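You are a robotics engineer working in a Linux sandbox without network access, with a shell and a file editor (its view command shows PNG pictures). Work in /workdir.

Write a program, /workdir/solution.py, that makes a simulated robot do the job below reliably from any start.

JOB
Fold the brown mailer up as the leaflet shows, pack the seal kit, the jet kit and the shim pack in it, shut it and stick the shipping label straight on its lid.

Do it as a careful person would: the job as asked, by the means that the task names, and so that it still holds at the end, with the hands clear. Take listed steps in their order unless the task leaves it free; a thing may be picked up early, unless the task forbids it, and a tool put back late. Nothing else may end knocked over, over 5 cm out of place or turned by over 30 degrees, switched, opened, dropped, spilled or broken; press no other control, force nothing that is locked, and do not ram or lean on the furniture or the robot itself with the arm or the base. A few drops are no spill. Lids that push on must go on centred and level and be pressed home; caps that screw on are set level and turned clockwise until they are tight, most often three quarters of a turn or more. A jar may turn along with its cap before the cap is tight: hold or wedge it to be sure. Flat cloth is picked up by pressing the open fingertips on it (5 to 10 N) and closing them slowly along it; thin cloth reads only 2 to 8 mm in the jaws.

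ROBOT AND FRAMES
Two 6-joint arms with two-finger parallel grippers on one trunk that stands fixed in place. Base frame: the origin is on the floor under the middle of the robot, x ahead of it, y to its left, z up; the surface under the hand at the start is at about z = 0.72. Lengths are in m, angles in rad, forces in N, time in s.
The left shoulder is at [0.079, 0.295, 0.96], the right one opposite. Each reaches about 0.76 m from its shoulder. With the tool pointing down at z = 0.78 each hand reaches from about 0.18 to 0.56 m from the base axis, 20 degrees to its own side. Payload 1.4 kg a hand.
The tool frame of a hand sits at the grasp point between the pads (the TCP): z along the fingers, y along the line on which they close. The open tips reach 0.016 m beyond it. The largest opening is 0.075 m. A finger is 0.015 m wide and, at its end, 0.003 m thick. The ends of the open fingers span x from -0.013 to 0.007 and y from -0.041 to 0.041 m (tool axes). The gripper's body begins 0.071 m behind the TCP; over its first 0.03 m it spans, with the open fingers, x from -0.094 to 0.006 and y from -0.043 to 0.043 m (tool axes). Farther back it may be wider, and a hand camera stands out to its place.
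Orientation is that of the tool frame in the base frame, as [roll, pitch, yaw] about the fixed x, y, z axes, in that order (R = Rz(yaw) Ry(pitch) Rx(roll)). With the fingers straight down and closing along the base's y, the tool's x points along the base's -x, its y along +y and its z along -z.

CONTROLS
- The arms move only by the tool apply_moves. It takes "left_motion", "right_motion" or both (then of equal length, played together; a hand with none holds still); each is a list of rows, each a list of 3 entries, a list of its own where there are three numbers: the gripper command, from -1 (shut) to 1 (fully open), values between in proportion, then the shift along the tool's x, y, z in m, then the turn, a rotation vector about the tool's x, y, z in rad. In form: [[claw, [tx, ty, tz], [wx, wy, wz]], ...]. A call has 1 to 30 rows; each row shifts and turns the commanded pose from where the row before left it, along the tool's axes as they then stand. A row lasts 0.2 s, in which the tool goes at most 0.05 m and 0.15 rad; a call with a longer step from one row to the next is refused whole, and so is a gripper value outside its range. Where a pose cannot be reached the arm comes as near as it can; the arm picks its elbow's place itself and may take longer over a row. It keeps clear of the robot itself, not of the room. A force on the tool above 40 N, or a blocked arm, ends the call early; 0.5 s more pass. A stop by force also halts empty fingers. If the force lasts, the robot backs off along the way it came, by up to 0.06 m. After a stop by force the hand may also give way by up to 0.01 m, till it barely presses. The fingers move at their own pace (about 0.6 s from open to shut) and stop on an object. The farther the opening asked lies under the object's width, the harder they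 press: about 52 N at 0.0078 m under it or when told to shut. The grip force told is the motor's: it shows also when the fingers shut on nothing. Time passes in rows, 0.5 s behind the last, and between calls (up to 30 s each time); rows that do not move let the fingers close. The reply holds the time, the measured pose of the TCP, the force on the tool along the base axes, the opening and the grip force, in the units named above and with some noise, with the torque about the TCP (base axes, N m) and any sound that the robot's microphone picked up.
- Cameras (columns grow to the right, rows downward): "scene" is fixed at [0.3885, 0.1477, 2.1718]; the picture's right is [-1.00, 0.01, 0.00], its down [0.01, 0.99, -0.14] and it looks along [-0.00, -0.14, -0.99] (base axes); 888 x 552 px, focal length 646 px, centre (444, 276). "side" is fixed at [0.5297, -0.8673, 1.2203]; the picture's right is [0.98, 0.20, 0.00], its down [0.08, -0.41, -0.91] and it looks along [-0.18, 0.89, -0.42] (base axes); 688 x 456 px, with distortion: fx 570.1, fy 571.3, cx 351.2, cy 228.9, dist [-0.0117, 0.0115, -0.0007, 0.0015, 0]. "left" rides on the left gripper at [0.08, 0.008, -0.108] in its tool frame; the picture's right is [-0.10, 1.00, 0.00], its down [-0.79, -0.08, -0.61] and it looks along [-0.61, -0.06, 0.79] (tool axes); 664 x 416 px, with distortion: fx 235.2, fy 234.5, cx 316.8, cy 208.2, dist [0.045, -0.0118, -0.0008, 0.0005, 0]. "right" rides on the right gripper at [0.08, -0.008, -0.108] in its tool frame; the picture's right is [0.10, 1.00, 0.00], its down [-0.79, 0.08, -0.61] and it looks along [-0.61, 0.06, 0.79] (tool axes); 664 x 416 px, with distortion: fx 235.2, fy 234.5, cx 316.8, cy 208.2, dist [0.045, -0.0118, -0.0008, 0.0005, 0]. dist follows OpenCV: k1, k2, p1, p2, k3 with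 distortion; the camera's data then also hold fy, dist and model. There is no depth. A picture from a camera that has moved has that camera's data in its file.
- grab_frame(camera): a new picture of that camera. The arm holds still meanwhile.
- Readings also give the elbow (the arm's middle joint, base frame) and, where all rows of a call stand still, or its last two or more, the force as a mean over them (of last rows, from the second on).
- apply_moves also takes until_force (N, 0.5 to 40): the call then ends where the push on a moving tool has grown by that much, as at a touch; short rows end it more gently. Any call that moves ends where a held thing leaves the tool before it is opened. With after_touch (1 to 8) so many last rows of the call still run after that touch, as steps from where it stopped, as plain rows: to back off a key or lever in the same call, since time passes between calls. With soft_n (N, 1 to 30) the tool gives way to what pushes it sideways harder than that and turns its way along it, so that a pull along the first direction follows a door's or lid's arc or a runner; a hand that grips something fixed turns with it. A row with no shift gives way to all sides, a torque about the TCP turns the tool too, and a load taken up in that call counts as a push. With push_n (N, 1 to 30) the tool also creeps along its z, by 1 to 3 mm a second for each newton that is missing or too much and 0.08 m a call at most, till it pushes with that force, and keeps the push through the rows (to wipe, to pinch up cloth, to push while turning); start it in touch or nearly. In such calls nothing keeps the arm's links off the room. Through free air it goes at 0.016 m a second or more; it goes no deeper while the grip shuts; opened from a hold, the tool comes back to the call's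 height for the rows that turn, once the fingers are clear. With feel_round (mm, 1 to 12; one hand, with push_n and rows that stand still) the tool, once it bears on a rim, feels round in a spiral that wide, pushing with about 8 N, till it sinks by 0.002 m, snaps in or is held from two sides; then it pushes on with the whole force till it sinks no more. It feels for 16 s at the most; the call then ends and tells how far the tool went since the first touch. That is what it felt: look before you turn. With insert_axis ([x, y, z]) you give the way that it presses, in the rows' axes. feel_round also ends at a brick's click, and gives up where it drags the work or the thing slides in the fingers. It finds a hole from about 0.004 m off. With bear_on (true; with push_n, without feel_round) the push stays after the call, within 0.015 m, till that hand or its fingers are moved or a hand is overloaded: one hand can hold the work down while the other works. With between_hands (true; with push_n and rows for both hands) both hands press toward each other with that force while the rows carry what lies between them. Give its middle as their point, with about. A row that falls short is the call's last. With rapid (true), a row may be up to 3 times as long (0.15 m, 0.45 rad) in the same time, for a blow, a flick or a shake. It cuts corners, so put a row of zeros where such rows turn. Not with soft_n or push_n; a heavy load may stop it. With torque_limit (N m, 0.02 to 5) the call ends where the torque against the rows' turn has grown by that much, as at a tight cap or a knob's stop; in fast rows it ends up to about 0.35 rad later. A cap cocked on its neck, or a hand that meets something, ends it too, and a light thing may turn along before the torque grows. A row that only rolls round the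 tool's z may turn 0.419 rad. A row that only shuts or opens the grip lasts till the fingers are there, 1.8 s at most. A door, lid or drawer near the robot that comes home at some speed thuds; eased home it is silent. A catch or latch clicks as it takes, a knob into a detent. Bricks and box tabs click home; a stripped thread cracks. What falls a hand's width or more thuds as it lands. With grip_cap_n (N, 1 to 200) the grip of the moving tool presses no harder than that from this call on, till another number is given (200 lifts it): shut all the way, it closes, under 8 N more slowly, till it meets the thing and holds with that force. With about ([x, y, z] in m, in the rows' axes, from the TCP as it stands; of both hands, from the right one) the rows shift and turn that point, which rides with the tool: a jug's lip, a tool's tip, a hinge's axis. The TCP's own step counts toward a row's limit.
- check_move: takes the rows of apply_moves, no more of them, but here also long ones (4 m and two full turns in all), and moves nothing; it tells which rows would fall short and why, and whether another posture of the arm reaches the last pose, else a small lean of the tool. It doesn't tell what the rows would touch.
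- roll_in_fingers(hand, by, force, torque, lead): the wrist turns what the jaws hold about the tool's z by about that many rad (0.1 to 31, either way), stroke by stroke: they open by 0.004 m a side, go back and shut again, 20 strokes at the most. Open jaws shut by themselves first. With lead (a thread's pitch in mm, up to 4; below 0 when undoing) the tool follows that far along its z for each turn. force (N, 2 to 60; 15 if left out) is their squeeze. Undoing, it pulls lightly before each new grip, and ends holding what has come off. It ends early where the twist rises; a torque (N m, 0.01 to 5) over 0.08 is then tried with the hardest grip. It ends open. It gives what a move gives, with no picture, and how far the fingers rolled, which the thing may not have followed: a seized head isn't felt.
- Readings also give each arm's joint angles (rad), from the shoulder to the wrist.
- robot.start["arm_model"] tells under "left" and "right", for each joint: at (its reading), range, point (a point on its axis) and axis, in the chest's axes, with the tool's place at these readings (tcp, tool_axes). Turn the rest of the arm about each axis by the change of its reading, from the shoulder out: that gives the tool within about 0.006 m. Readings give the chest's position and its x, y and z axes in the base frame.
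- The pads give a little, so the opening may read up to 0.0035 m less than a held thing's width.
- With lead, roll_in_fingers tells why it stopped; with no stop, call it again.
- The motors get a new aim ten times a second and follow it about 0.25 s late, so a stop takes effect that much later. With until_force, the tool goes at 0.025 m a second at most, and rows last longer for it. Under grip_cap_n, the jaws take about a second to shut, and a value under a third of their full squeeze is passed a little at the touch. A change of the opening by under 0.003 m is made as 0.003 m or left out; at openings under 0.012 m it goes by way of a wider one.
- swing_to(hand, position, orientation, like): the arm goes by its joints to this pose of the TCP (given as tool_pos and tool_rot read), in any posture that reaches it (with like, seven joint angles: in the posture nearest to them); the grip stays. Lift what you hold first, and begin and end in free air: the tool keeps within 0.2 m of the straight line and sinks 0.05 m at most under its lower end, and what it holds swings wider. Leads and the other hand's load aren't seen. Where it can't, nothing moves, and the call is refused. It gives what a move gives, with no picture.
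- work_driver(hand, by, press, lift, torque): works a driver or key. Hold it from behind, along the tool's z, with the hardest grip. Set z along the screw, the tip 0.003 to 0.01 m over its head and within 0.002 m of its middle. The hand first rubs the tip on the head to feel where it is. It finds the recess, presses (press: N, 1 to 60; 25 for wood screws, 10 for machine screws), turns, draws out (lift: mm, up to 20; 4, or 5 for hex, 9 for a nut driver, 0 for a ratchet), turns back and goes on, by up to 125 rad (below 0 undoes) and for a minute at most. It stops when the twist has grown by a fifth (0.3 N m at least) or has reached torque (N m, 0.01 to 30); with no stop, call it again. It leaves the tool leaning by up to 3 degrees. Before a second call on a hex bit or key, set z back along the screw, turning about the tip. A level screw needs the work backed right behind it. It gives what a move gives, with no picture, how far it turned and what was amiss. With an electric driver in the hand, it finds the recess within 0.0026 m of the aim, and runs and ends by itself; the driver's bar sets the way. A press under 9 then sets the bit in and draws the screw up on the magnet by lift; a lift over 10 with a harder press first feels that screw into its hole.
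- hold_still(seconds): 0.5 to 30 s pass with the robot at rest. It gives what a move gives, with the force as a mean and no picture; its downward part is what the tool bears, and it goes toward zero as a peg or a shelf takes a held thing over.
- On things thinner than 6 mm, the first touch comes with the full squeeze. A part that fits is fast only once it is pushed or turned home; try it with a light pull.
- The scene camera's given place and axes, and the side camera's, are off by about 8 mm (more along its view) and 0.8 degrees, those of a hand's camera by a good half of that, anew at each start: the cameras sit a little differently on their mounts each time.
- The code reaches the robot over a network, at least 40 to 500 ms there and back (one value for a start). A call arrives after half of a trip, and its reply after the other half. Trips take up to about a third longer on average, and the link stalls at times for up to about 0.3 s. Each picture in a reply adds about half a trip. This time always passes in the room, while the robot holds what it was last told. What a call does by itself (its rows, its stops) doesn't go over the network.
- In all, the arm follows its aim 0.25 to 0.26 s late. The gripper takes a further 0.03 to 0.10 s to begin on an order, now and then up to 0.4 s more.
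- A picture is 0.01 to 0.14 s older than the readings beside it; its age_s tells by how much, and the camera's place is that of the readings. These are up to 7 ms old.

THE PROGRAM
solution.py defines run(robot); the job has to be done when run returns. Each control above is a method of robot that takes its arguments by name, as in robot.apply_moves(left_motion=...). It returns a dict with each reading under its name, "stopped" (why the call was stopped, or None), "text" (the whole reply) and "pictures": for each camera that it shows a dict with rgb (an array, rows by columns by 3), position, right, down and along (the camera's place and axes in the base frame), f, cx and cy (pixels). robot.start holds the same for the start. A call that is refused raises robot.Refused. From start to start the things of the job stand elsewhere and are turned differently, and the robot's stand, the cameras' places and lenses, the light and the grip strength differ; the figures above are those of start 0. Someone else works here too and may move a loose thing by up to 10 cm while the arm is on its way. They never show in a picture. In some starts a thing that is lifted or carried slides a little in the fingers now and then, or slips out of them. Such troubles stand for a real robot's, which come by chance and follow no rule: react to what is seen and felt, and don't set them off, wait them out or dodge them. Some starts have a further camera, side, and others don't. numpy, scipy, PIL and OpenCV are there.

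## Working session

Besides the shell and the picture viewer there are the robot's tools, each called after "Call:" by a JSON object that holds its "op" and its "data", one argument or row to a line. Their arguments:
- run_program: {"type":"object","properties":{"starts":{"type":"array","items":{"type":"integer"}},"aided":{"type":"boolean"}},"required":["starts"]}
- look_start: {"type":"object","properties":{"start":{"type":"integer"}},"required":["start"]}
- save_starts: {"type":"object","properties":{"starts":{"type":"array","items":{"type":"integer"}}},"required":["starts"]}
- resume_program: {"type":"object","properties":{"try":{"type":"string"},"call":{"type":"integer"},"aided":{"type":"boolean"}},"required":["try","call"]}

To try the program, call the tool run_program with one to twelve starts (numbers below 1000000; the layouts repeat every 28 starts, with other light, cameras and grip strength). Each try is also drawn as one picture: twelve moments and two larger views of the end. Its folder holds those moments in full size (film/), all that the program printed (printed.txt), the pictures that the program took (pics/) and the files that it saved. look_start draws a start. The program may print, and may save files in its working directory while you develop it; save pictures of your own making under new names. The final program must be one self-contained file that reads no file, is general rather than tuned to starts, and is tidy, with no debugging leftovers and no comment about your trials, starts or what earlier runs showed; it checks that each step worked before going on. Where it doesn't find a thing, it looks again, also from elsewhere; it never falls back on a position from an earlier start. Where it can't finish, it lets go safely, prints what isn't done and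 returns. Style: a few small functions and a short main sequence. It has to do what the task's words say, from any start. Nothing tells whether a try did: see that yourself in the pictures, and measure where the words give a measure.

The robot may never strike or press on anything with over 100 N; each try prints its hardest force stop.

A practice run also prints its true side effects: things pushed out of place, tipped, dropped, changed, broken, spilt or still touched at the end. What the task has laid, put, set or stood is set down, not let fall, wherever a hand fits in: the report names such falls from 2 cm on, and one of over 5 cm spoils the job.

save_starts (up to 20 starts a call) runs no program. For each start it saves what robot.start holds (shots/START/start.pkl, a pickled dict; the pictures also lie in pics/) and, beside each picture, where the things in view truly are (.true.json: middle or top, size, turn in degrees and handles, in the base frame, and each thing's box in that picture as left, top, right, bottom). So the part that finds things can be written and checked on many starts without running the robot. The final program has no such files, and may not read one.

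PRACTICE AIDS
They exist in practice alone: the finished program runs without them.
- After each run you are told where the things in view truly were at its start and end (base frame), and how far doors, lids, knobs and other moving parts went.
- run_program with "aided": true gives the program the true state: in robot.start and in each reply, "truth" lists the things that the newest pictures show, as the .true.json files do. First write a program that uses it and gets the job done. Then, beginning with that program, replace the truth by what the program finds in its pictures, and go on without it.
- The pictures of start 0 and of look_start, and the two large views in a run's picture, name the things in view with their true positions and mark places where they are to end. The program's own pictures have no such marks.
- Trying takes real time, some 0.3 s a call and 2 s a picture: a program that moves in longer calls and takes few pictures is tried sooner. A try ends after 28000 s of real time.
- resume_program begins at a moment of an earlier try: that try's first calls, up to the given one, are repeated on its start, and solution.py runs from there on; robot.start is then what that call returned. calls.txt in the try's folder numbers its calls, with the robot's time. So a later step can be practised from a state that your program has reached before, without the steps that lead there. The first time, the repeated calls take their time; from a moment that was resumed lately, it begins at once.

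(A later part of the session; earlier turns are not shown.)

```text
truly, at the end (base frame, m): brown mailer middle [0.42, 0.007, 0.721], turned -91.0 degrees; seal kit middle [0.414, -0.047, 0.731], turned 180.0 degrees; brown mailer inside top [0.424, 0.007, 0.723], turned -91.0 degrees; jet kit middle [0.418, 0.066, 0.731], turned 178.0 degrees; shim pack middle [0.412, 0.01, 0.731], turned 178.0 degrees; shipping label middle [0.423, -0.019, 0.793], turned -93.0 degrees; brown mailer right wall top middle [0.418, -0.094, 0.792], turned to 93.3 degrees (shut 90.0, open 0.0); brown mailer left wall top middle [0.423, 0.107, 0.792], turned to 93.0 degrees (shut 90.0, open 0.0); brown mailer right front ear middle [0.384, -0.093, 0.756], turned to 89.6 degrees (shut 90.0, open 0.0); brown mailer left front ear middle [0.389, 0.108, 0.756], turned to 89.6 degrees (shut 90.0, open 0.0); brown mailer front wall middle [0.359, 0.008, 0.757], turned to 89.3 degrees (shut 90.0, open 0.0); brown mailer tuck flap middle [0.362, 0.008, 0.756], turned to 88.5 degrees (shut 90.0, open 0.0); brown mailer right lid wing middle [0.419, -0.086, 0.764], turned to 89.6 degrees (shut 90.0, open 0.0); brown mailer lid middle [0.421, 0.007, 0.79], turned to 91.1 degrees (shut 90.0, open 0.0); brown mailer left lid wing middle [0.424, 0.099, 0.764], turned to 89.2 degrees (shut 90.0, open 0.0); brown mailer right outer wall middle [0.418, -0.097, 0.757], turned to 89.6 degrees (shut 90.0, open 0.0)
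truly, parts that move: brown mailer left inner wall turns from 90 (shut) to 0 (open) degrees: 0 at the start, 0 to 134.8 on the way, 86.4 at the end; brown mailer left back ear turns from 90 (shut) to 0 (open) degrees: 0 at the start, -0.1 to 172 on the way, 89.6 at the end; brown mailer left wall top turns from 90 (shut) to 0 (open) degrees: 0 at the start, 0 to 93.2 on the way, 93 at the end; brown mailer back wall turns from 90 (shut) to 0 (open) degrees: -0 at the start, -0 to 92.2 on the way, 91.1 at the end; brown mailer left lid wing turns from 90 (shut) to 0 (open) degrees: 0 at the start, 0 to 152.1 on the way, 89.2 at the end; brown mailer left outer wall turns from 90 (shut) to 0 (open) degrees: 0 at the start, -0.2 to 90.4 on the way, 89.6 at the end; brown mailer right back ear turns from 90 (shut) to 0 (open) degrees: 0 at the start, 0 to 172 on the way, 89.6 at the end; brown mailer lid turns from 90 (shut) to 0 (open) degrees: -0 at the start, -1.3 to 91.5 on the way, 91.1 at the end
done 461 1104

start 21: the program ran to its end; ended at 1162 s after 440 calls; force stops 0; side effects: none; picture: runs/095_start21/film.png
truly, at the start (base frame, m): brown mailer middle [0.302, 0.011, 0.721], turned -113.0 degrees; seal kit middle [0.436, 0.337, 0.74], turned -85.0 degrees; brown mailer inside top [0.305, 0.01, 0.723], turned -113.0 degrees; jet kit middle [0.595, 0.35, 0.74], turned -85.0 degrees; shim pack middle [0.516, 0.343, 0.74], turned -85.0 degrees; shipping label middle [0.51, -0.35, 0.795], turned -92.0 degrees; brown mailer right back ear middle [0.34, -0.144, 0.721], turned to 0.0 degrees (shut 90.0, open 0.0); brown mailer right outer wall middle [0.248, -0.117, 0.721], turned to 0.0 degrees (shut 90.0, open 0.0); brown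 mailer back wall middle [0.391, -0.027, 0.721], turned to -0.0 degrees (shut 90.0, open 0.0); brown mailer right wall top middle [0.233, -0.153, 0.721], turned to 0.0 degrees (shut 90.0, open 0.0); brown mailer right lid wing middle [0.433, -0.173, 0.721], turned to 0.0 degrees (shut 90.0, open 0.0); brown mailer right inner wall middle [0.218, -0.188, 0.721], turned to 0.0 degrees (shut 90.0, open 0.0); brown mailer lid middle [0.479, -0.064, 0.721], turned to -0.0 degrees (shut 90.0, open 0.0); brown mailer right front ear middle [0.164, -0.069, 0.721], turned to -0.0 degrees (shut 90.0, open 0.0); brown mailer front wall middle [0.213, 0.049, 0.721], turned to 0.0 degrees (shut 90.0, open 0.0); brown mailer left back ear middle [0.439, 0.092, 0.721], turned to 0.0 degrees (shut 90.0, open 0.0)
truly, at the end (base frame, m): brown mailer middle [0.408, 0.007, 0.721], turned -93.0 degrees; seal kit middle [0.401, -0.048, 0.731], turned 176.0 degrees; brown mailer inside top [0.412, 0.007, 0.723], turned -93.0 degrees; jet kit middle [0.408, 0.066, 0.731], turned 176.0 degrees; shim pack middle [0.403, 0.01, 0.731], turned 175.0 degrees; shipping label middle [0.404, -0.013, 0.792], turned -94.0 degrees; brown mailer right wall top middle [0.402, -0.093, 0.792], turned to 92.9 degrees (shut 90.0, open 0.0); brown mailer left wall top middle [0.414, 0.107, 0.792], turned to 93.6 degrees (shut 90.0, open 0.0); brown mailer right front ear middle [0.367, -0.091, 0.756], turned to 89.6 degrees (shut 90.0, open 0.0); brown mailer left front ear middle [0.379, 0.109, 0.756], turned to 89.6 degrees (shut 90.0, open 0.0); brown mailer front wall middle [0.346, 0.011, 0.757], turned to 89.3 degrees (shut 90.0, open 0.0); brown mailer tuck flap middle [0.349, 0.01, 0.756], turned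 to 88.5 degrees (shut 90.0, open 0.0); brown mailer right lid wing middle [0.403, -0.085, 0.764], turned to 90.6 degrees (shut 90.0, open 0.0); brown mailer lid middle [0.408, 0.007, 0.79], turned to 91.1 degrees (shut 90.0, open 0.0); brown mailer left lid wing middle [0.414, 0.099, 0.764], turned to 90.2 degrees (shut 90.0, open 0.0); brown mailer right outer wall middle [0.401, -0.096, 0.757], turned to 89.6 degrees (shut 90.0, open 0.0)
truly, parts that move: brown mailer right back ear turns from 90 (shut) to 0 (open) degrees: 0 at the start, 0 to 172 on the way, 89.6 at the end; brown mailer right outer wall turns from 90 (shut) to 0 (open) degrees: 0 at the start, -2.3 to 90.4 on the way, 89.6 at the end; brown mailer back wall turns from 90 (shut) to 0 (open) degrees: -0 at the start, -0 to 92.2 on the way, 91.1 at the end; brown mailer right wall top turns from 90 (shut) to 0 (open) degrees: 0 at the start, -0.2 to 93.1 on the way, 92.9 at the end; brown mailer right lid wing turns from 90 (shut) to 0 (open) degrees: 0 at the start, 0 to 151.9 on the way, 90.6 at the end; brown mailer right inner wall turns from 90 (shut) to 0 (open) degrees: 0 at the start, 0 to 133.4 on the way, 86.5 at the end; brown mailer lid turns from 90 (shut) to 0 (open) degrees: -0 at the start, -1.1 to 91.5 on the way, 91.1 at the end; brown mailer right front ear turns from 90 (shut) to 0 (open) degrees: -0 at the start, -78.9 to 165.4 on the way, 89.6 at the end
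done 440 1161

start 22: the program ran to its end; ended at 950 s after 441 calls; force stops 0; side effects: none; picture: runs/095_start22/film.png
truly, at the start (base frame, m): brown mailer middle [0.37, -0.215, 0.721], turned -84.0 degrees; seal kit middle [0.532, 0.178, 0.74], turned -76.0 degrees; brown mailer inside top [0.374, -0.214, 0.723], turned -84.0 degrees; jet kit middle [0.687, 0.218, 0.74], turned -76.0 degrees; shim pack middle [0.61, 0.198, 0.74], turned -76.0 degrees; shipping label middle [0.511, -0.47, 0.795], turned -79.0 degrees; brown mailer front wall middle [0.274, -0.224, 0.721], turned to 0.0 degrees (shut 90.0, open 0.0); brown mailer left outer wall middle [0.356, -0.077, 0.721], turned to 0.0 degrees (shut 90.0, open 0.0); brown mailer left front ear middle [0.262, -0.097, 0.721], turned to -0.0 degrees (shut 90.0, open 0.0); brown mailer back wall middle [0.467, -0.205, 0.721], turned to -0.0 degrees (shut 90.0, open 0.0); brown mailer left wall top middle [0.352, -0.038, 0.721], turned to 0.0 degrees (shut 90.0, open 0.0); brown mailer left back ear middle [0.453, -0.078, 0.721], turned to 0.0 degrees (shut 90.0, open 0.0); brown mailer right outer wall middle [0.384, -0.353, 0.721], turned to 0.0 degrees (shut 90.0, open 0.0); brown mailer right front ear middle [0.287, -0.351, 0.721], turned to -0.0 degrees (shut 90.0, open 0.0); brown mailer left inner wall middle [0.349, 0.0, 0.721], turned to 0.0 degrees (shut 90.0, open 0.0); brown mailer right back ear middle [0.478, -0.332, 0.721], turned to 0.0 degrees (shut 90.0, open 0.0)
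truly, at the end (base frame, m): brown mailer middle [0.411, -0.007, 0.721], turned -95.0 degrees; seal kit middle [0.408, -0.061, 0.731], turned 175.0 degrees; brown mailer inside top [0.415, -0.008, 0.723], turned -95.0 degrees; jet kit middle [0.416, 0.052, 0.731], turned -5.0 degrees; shim pack middle [0.407, -0.004, 0.731], turned -5.0 degrees; shipping label middle [0.414, -0.025, 0.792], turned -95.0 degrees; brown mailer right wall top middle [0.403, -0.107, 0.792], turned to 93.2 degrees (shut 90.0, open 0.0); brown mailer left wall top middle [0.419, 0.092, 0.792], turned to 93.0 degrees (shut 90.0, open 0.0); brown mailer right front ear middle [0.369, -0.104, 0.756], turned to 89.6 degrees (shut 90.0, open 0.0); brown mailer left front ear middle [0.385, 0.095, 0.756], turned to 89.5 degrees (shut 90.0, open 0.0); brown mailer right lid wing middle [0.404, -0.1, 0.764], turned to 89.2 degrees (shut 90.0, open 0.0); brown mailer right outer wall middle [0.403, -0.111, 0.757], turned to 89.6 degrees (shut 90.0, open 0.0); brown mailer front wall middle [0.349, -0.002, 0.757], turned to 89.3 degrees (shut 90.0, open 0.0); brown mailer lid middle [0.411, -0.007, 0.79], turned to 91.1 degrees (shut 90.0, open 0.0); brown mailer right inner wall middle [0.403, -0.103, 0.757], turned to 86.2 degrees (shut 90.0, open 0.0); brown mailer tuck flap middle [0.352, -0.002, 0.756], turned to 88.5 degrees (shut 90.0, open 0.0)
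truly, parts that move: brown mailer front wall turns from 90 (shut) to 0 (open) degrees: 0 at the start, 0 to 161.9 on the way, 89.3 at the end; brown mailer left outer wall turns from 90 (shut) to 0 (open) degrees: 0 at the start, -0.8 to 90.4 on the way, 89.6 at the end; brown mailer left front ear turns from 90 (shut) to 0 (open) degrees: -0 at the start, -78.9 to 166 on the way, 89.5 at the end; brown mailer back wall turns from 90 (shut) to 0 (open) degrees: -0 at the start, -0 to 92.2 on the way, 91 at the end; brown mailer left wall top turns from 90 (shut) to 0 (open) degrees: 0 at the start, -0.2 to 93.2 on the way, 93 at the end; brown mailer left back ear turns from 90 (shut) to 0 (open) degrees: 0 at the start, 0 to 172 on the way, 89.6 at the end; brown mailer right outer wall turns from 90 (shut) to 0 (open) degrees: 0 at the start, -2 to 90.4 on the way, 89.6 at the end; brown mailer right front ear turns from 90 (shut) to 0 (open) degrees: -0 at the start, -78.9 to 166 on the way, 89.6 at the end
done 441 950

start 23: the program ran to its end; ended at 581 s after 273 calls; force stops 0; side effects: post board was pushed out of place; picture: runs/095_start23/film.png
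truly, at the start (base frame, m): brown mailer middle [0.308, -0.122, 0.721], turned -122.0 degrees; seal kit middle [0.404, 0.297, 0.74], turned -140.0 degrees; brown mailer inside top [0.312, -0.124, 0.723], turned -122.0 degrees; jet kit middle [0.508, 0.175, 0.74], turned -140.0 degrees; shim pack middle [0.456, 0.236, 0.74], turned -140.0 degrees; shipping label middle [0.407, -0.502, 0.795], turned -70.0 degrees; brown mailer front wall middle [0.226, -0.071, 0.721], turned to 0.0 degrees (shut 90.0, open 0.0); brown mailer back wall middle [0.391, -0.173, 0.721], turned to -0.0 degrees (shut 90.0, open 0.0); brown mailer right outer wall middle [0.235, -0.241, 0.721], turned to 0.0 degrees (shut 90.0, open 0.0); brown mailer right front ear middle [0.16, -0.181, 0.721], turned to -0.0 degrees (shut 90.0, open 0.0); brown mailer right back ear middle [0.322, -0.281, 0.721], turned to 0.0 degrees (shut 90.0, open 0.0); brown mailer left outer wall middle [0.381, -0.004, 0.721], turned to 0.0 degrees (shut 90.0, open 0.0); brown mailer right wall top middle [0.215, -0.274, 0.721], turned to 0.0 degrees (shut 90.0, open 0.0); brown mailer left front ear middle [0.294, 0.037, 0.721], turned to -0.0 degrees (shut 90.0, open 0.0); brown mailer left back ear middle [0.457, -0.064, 0.721], turned to 0.0 degrees (shut 90.0, open 0.0); brown mailer left wall top middle [0.402, 0.029, 0.721], turned to 0.0 degrees (shut 90.0, open 0.0)
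truly, at the end (base frame, m): brown mailer middle [0.4, -0.044, 0.721], turned -94.0 degrees; seal kit middle [0.38, 0.361, 0.74], turned -97.0 degrees; brown mailer inside top [0.404, -0.044, 0.723], turned -94.0 degrees; jet kit middle [0.539, 0.343, 0.74], turned -96.0 degrees; shim pack middle [0.46, 0.352, 0.74], turned -96.0 degrees; shipping label middle [0.407, -0.502, 0.795], turned -70.0 degrees; brown mailer left wall top middle [0.41, 0.104, 0.78], turned to 39.1 degrees (shut 90.0, open 0.0); brown mailer left inner wall middle [0.408, 0.071, 0.796], turned to 69.3 degrees (shut 90.0, open 0.0); brown mailer right inner wall middle [0.385, -0.256, 0.738], turned to 25.5 degrees (shut 90.0, open 0.0); brown mailer left outer wall middle [0.408, 0.081, 0.749], turned to 50.9 degrees (shut 90.0, open 0.0); brown mailer right wall top middle [0.388, -0.222, 0.722], turned to 0.4 degrees (shut 90.0, open 0.0); brown mailer right lid wing middle [0.549, -0.173, 0.811], turned to 0.1 degrees (shut 90.0, open 0.0); parts order board middle [0.458, 0.342, 0.734], turned 174.0 degrees; brown mailer right back ear middle [0.46, -0.149, 0.765], turned to 88.2 degrees (shut 90.0, open 0.0); brown mailer left front ear middle [0.372, 0.058, 0.756], turned to 89.6 degrees (shut 90.0, open 0.0); brown mailer right front ear middle [0.358, -0.142, 0.756], turned to 87.8 degrees (shut 90.0, open 0.0)
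truly, parts that move: brown mailer front wall turns from 90 (shut) to 0 (open) degrees: 0 at the start, 0 to 161.7 on the way, 88.8 at the end; brown mailer back wall turns from 90 (shut) to 0 (open) degrees: -0 at the start, -0 to 92.2 on the way, 85.4 at the end; brown mailer right outer wall turns from 90 (shut) to 0 (open) degrees: 0 at the start, -2.6 to 0.8 on the way, 0.7 at the end; brown mailer right front ear turns from 90 (shut) to 0 (open) degrees: -0 at the start, -78.9 to 165.1 on the way, 87.8 at the end; brown mailer right back ear turns from 90 (shut) to 0 (open) degrees: 0 at the start, 0 to 172 on the way, 88.2 at the end; brown mailer left outer wall turns from 90 (shut) to 0 (open) degrees: 0 at the start, -0.1 to 90.4 on the way, 50.9 at the end; brown mailer right wall top turns from 90 (shut) to 0 (open) degrees: 0 at the start, -0.2 to 4.1 on the way, 0.4 at the end; brown mailer left front ear turns from 90 (shut) to 0 (open) degrees: -0 at the start, -78.9 to 165.8 on the way, 89.6 at the end
FAILED step 9 the left side has sprung open 269 572
```

```bash
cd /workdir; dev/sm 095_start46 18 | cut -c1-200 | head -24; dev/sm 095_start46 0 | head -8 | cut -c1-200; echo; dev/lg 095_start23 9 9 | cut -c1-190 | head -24
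```

```text
==== 18 put the board back call 432 sim 1070 real 2814
   SURVEY pic135 board 480,337/-10 err -6,-0/-0 z0.014 T0
    find_board left pic136 None
   raise the board is not where it was bring_board/slide_board:874
   SURVEY pic137 board 480,337/-10 err -6,-0/-0 z0.014 T0
    find_board left pic138 None
   raise the board is not where it was bring_board/slide_board:874
   SURVEY pic139 board 480,337/-10 err -6,-0/-0 z0.014 T0
    find_board left pic140 None
   raise the board is not where it was bring_board/slide_board:874
   SURVEY pic141 board 480,337/-10 err -6,-0/-0 z0.014 T0
    find_board left pic142 None
   raise the board is not where it was bring_board/slide_board:874
   SURVEY pic143 board 480,337/-10 err -6,-0/-0 z0.014 T0
==== FAILED 18 GiveUp('the board does not move')
TRUTH F=89 rfe=90 lfe=90 row=90 low=90 rwt=94 B=91 riw=86 lwt=93 rbe=90 liw=86 lbe=90 lw=91 LID=91 TK=88 rw=90
==== 0 find the things call 0 sim 0 real 0
    find_label scene pic12 571,-435/17
   SURVEY pic13 label 571,-435/17 err 1,3/1 z0.075 T0 board 517,245/6 err -4,2/1 z0.014 T0
==== 1 slide the board out of the way call 19 sim 32 real 71
    find_board left pic14 518,244/6
   SURVEY pic15 board 480,337/-10 err -6,-0/-0 z0.014 T0
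   LOOK#0 pic18 412,-126/-58.0 moved -1,2/-0.1 err -2,3/-0.0
==== 2 lay the blank square call 31 sim 60 real 135

==== 9 roll the left side call 233 sim 481 real 1261
237 487s take_ear:1063 R 98,69,54 e-1,1,-0 F1,-2,-0 w2 M5,1,2/-1 B=37
238 490s act:1258 R 98,26,43 e-1,-3,-2 F0,1,6 w2 M5,2,2/-2 B=83 rbe=90
   LOOK#22 pic81 396,-40/-91.4 moved 1,1/-1.0 err -1,5/0.6 B 83>83(83)
242 498s roll_side:1213 L -195,-12,34 e5,3,9 F-1,1,-2 w0 R 95,25,42 e-4,-2,-1 F2,-1,4 w2 M4,-1,1/0 B=85 low=6 lwt=8 liw=46
243 501s roll_side:1222 L -118,5,97 e6,-3,1 F-1,1,2 w30 R 94,25,41 e-5,-3,-2 F1,0,3 w2 M2,-1,1/0 low=83 lwt=6 liw=38
244 502s roll_side:1222 L -107,2,78 e-4,-6,-4 F-5,-2,4 w60 R 93,24,41 e-6,-3,-1 F2,1,4 w2 M2,-1,1/0 low=90 lbe=91 lwt=29 liw=66
245 503s roll_side:1222 L -97,2,53 e-6,-6,-2 F1,-0,5 w65 R 87,23,40 e-12,-2,-1 F1,0,4 w2 M-3,-2,1/1 low=82 liw=96
246 504s roll_side:1222 L -112,4,24 e-20,-4,-7 F-0,1,2 w50 R 92,23,39 e-7,-2,-1 F-1,2,5 w2 M-4,-1,2/0 rfe=89 low=90 lfe=90 lwt=36 liw=126
247 505s roll_side:1222 L -104,9,24 e-6,1,2 F-3,-0,3 w20 R 92,23,39 e-7,-2,-1 F-0,-0,3 w2 M-6,2,2/-2 rfe=86 rbe=87 lwt=41 liw=128
248 509s roll_side:1224 L -102,17,21 e-0,-5,1 F-3,-4,3 w10 M2,6,2/-3 lwt=58 liw=122
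249 510s act:1262 R 98,22,37 e-1,-2,-2 F0,2,12 w2 M2,6,2/-3
250 513s latch_side:1232 L -103,18,17 e-1,-4,2 F-3,-3,20 w15 TAB 94.1,2.15 o90.1 t68.6 B85.4 gap 15.0>14.7 g1 M2,7,1/-4 lwt=69 liw=109
251 517s latch_side:1236 L -104,18,17 e-2,-4,2 F-0,-2,22 w12 TAB 97.2,1.96 o90.3 t69.5 B85.4 gap 12.0>12.0 g6 M2,7,1/-4 liw=110
252 521s latch_side:1236 L -104,19,18 e-2,-3,3 F-0,-3,23 w12 TAB 97.2,1.97 o90.3 t69.4 B85.4 gap 10.5>11.8 g10 M2,7,1/-4
253 525s latch_side:1236 L -104,18,17 e-2,-4,2 F-3,-5,26 w11 TAB 97.2,1.99 o90.4 t69.2 B85.4 gap 9.0>11.0 g17 M2,7,1/-4
254 529s latch_side:1236 L -103,18,17 e-2,-4,2 F-1,-3,26 w14 TAB 95.7,2.05 o90.2 t68.9 B85.4 gap 13.0>13.5 g2 M2,7,1/-4
255 533s latch_side:1236 L -105,17,15 e-3,-5,0 F-2,-4,27 w12 TAB 97.2,1.99 o90.3 t69.3 B85.4 gap 11.0>12.0 g11 M2,7,1/-4
256 537s latch_side:1236 L -105,16,14 e-3,-6,-1 F-3,-3,27 w12 TAB 97.2,2.00 o90.4 t69.1 B85.4 gap 10.0>11.5 g15 M3,7,1/-4
257 541s latch_side:1236 L -105,15,14 e-3,-7,-1 F-4,-2,27 w10 TAB 97.2,1.97 o90.4 t69.3 B85.4 gap 8.0>10.5 g20 M3,7,1/-4
258 545s latch_side:1236 L -105,15,13 e-3,-7,-2 F0,-1,27 w13 TAB 95.6,2.05 o90.3 t68.8 B85.4 gap 12.0>13.0 g3 M3,7,1/-4
259 549s latch_side:1236 L -107,14,11 e-5,-8,-4 F-0,-2,28 w12 TAB 97.2,1.88 o90.3 t70.3 B85.4 gap 10.5>11.5 g8 M3,7,1/-4 lwt=70
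260 553s latch_side:1236 L -106,14,11 e-4,-8,-4 F-4,-3,29 w11 TAB 97.2,1.99 o90.4 t69.2 B85.4 gap 9.0>11.2 g20 M3,7,1/-4
261 557s latch_side:1236 L -106,14,10 e-4,-8,-5 F-3,-3,30 w10 TAB 97.2,1.99 o90.4 t69.2 B85.4 gap 7.0>10.0 g25 M4,7,1/-4
```

```bash
cd /workdir; dev/rol 095 9; dev/rol 095 10 | cut -c1-90
```

```text
21 +1:18/75 -1:14/108 -1:16/138 +4:42/127 +8:58/122 F 87 end t,B ('93.0', '84.4')
22 +0:26/67 -4:22/100 -4:28/133 -1:42/127 +5:58/122 F 91 end t,B ('81.3', '83.9')
23 +0:29/66 -1:29/96 +0:36/126 +3:41/128 +7:58/122 F 88 end t,B ('40.4', '85.4')
28 +0:46/44 -2:62/68 -2:80/84 +2:74/96 +10:68/112 F 87 end t,B ('94.1', '84.4')
30 +0:52/45 -4:67/73 -3:83/85 +2:74/96 +7:68/112 F 91 end t,B ('88.3', '83.6')
32 -1:31/60 -2:41/89 -3:53/115 -1:51/120 +4:58/120 F 91 end t,B ('84.4', '83.3')
33 -2:24/70 -4:18/104 -4:24/135 -1:39/129 +3:58/122 F 87 end t,B ('92.7', '84.4')
35 +2:32/64 -2:39/92 -2:49/116 +1:49/123 +7:58/121 F 91 end t,B ('88.4', '84.1')
38 -1:46/44 -2:60/67 -2:74/94 +1:72/100 +7:69/111 F 88 end t,B ('86.1', '83.2')
41 +1:34/62 -8:45/92 -8:51/115 -4:54/118 +2:60/120 F 90 end t,B ('89.0', '83.7')
46 +1:46/50 -3:69/69 -2:84/80 +4:74/96 +9:71/109 F 87 end t,B ('93.4', '83.8')
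47 +0:25/69 -2:20/102 -2:24/135 +1:40/129 +8:57/122 F 88 end t,B ('81.0', '84.8')
21 +0:26/67 +0:23/100 +0:27/133 +1:39/129 +5:57/123 F 87 end t,B ('86.1', '89.4')
22 +2:34/59 +2:46/85 +2:59/111 +2:59/118 +5:60/118 F 91 end t,B ('85.2', '86.3')
28 +0:24/66 +0:25/98 +0:30/132 +1:39/129 +3:57/122 F 87 end t,B ('88.4', '89.7')
30 +1:36/57 +1:51/82 +1:62/108 +1:60/114 +5:60/119 F 91 end t,B ('82.7', '86.3')
32 +2:30/60 +2:46/87 +1:57/113 +2:55/119 +2:58/121 F 91 end t,B ('88.7', '86.5')
33 +0:26/66 +0:24/100 +0:30/132 +2:43/127 +5:58/121 F 87 end t,B ('88.6', '89.0')
35 +1:35/58 +1:45/85 +1:60/111 +1:57/115 +5:59/121 F 91 end t,B ('82.0', '86.5')
38 +0:21/67 +0:17/106 +1:20/136 +1:42/127 +4:58/122 F 88 end t,B ('87.1', '88.9')
41 +0:30/70 +0:24/100 +0:24/109 +1:44/127 +6:57/122 F 90 end t,B ('82.2', '86.4')
46 +1:29/63 +1:43/87 +0:51/116 +0:50/122 +3:58/122 F 87 end t,B ('92.0', '89.7')
47 +0:35/60 +0:43/85 +0:55/114 +0:52/120 +3:58/120 F 88 end t,B ('82.0', '89.7')
```

```bash
cd /workdir; wc -l src/*.py; ls runs | tail -15
```

```text
  175 src/a_geo.py
  135 src/b_arm.py
  177 src/c_see.py
   95 src/d_find.py
  195 src/e_bot.py
  184 src/f_prepare.py
  377 src/g_fold.py
  342 src/h_finish.py
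 1680 total
094_start26
094_start3
094_start8
095_start21
095_start22
095_start23
095_start28
095_start30
095_start32
095_start33
095_start35
095_start38
095_start41
095_start46
095_start47
```

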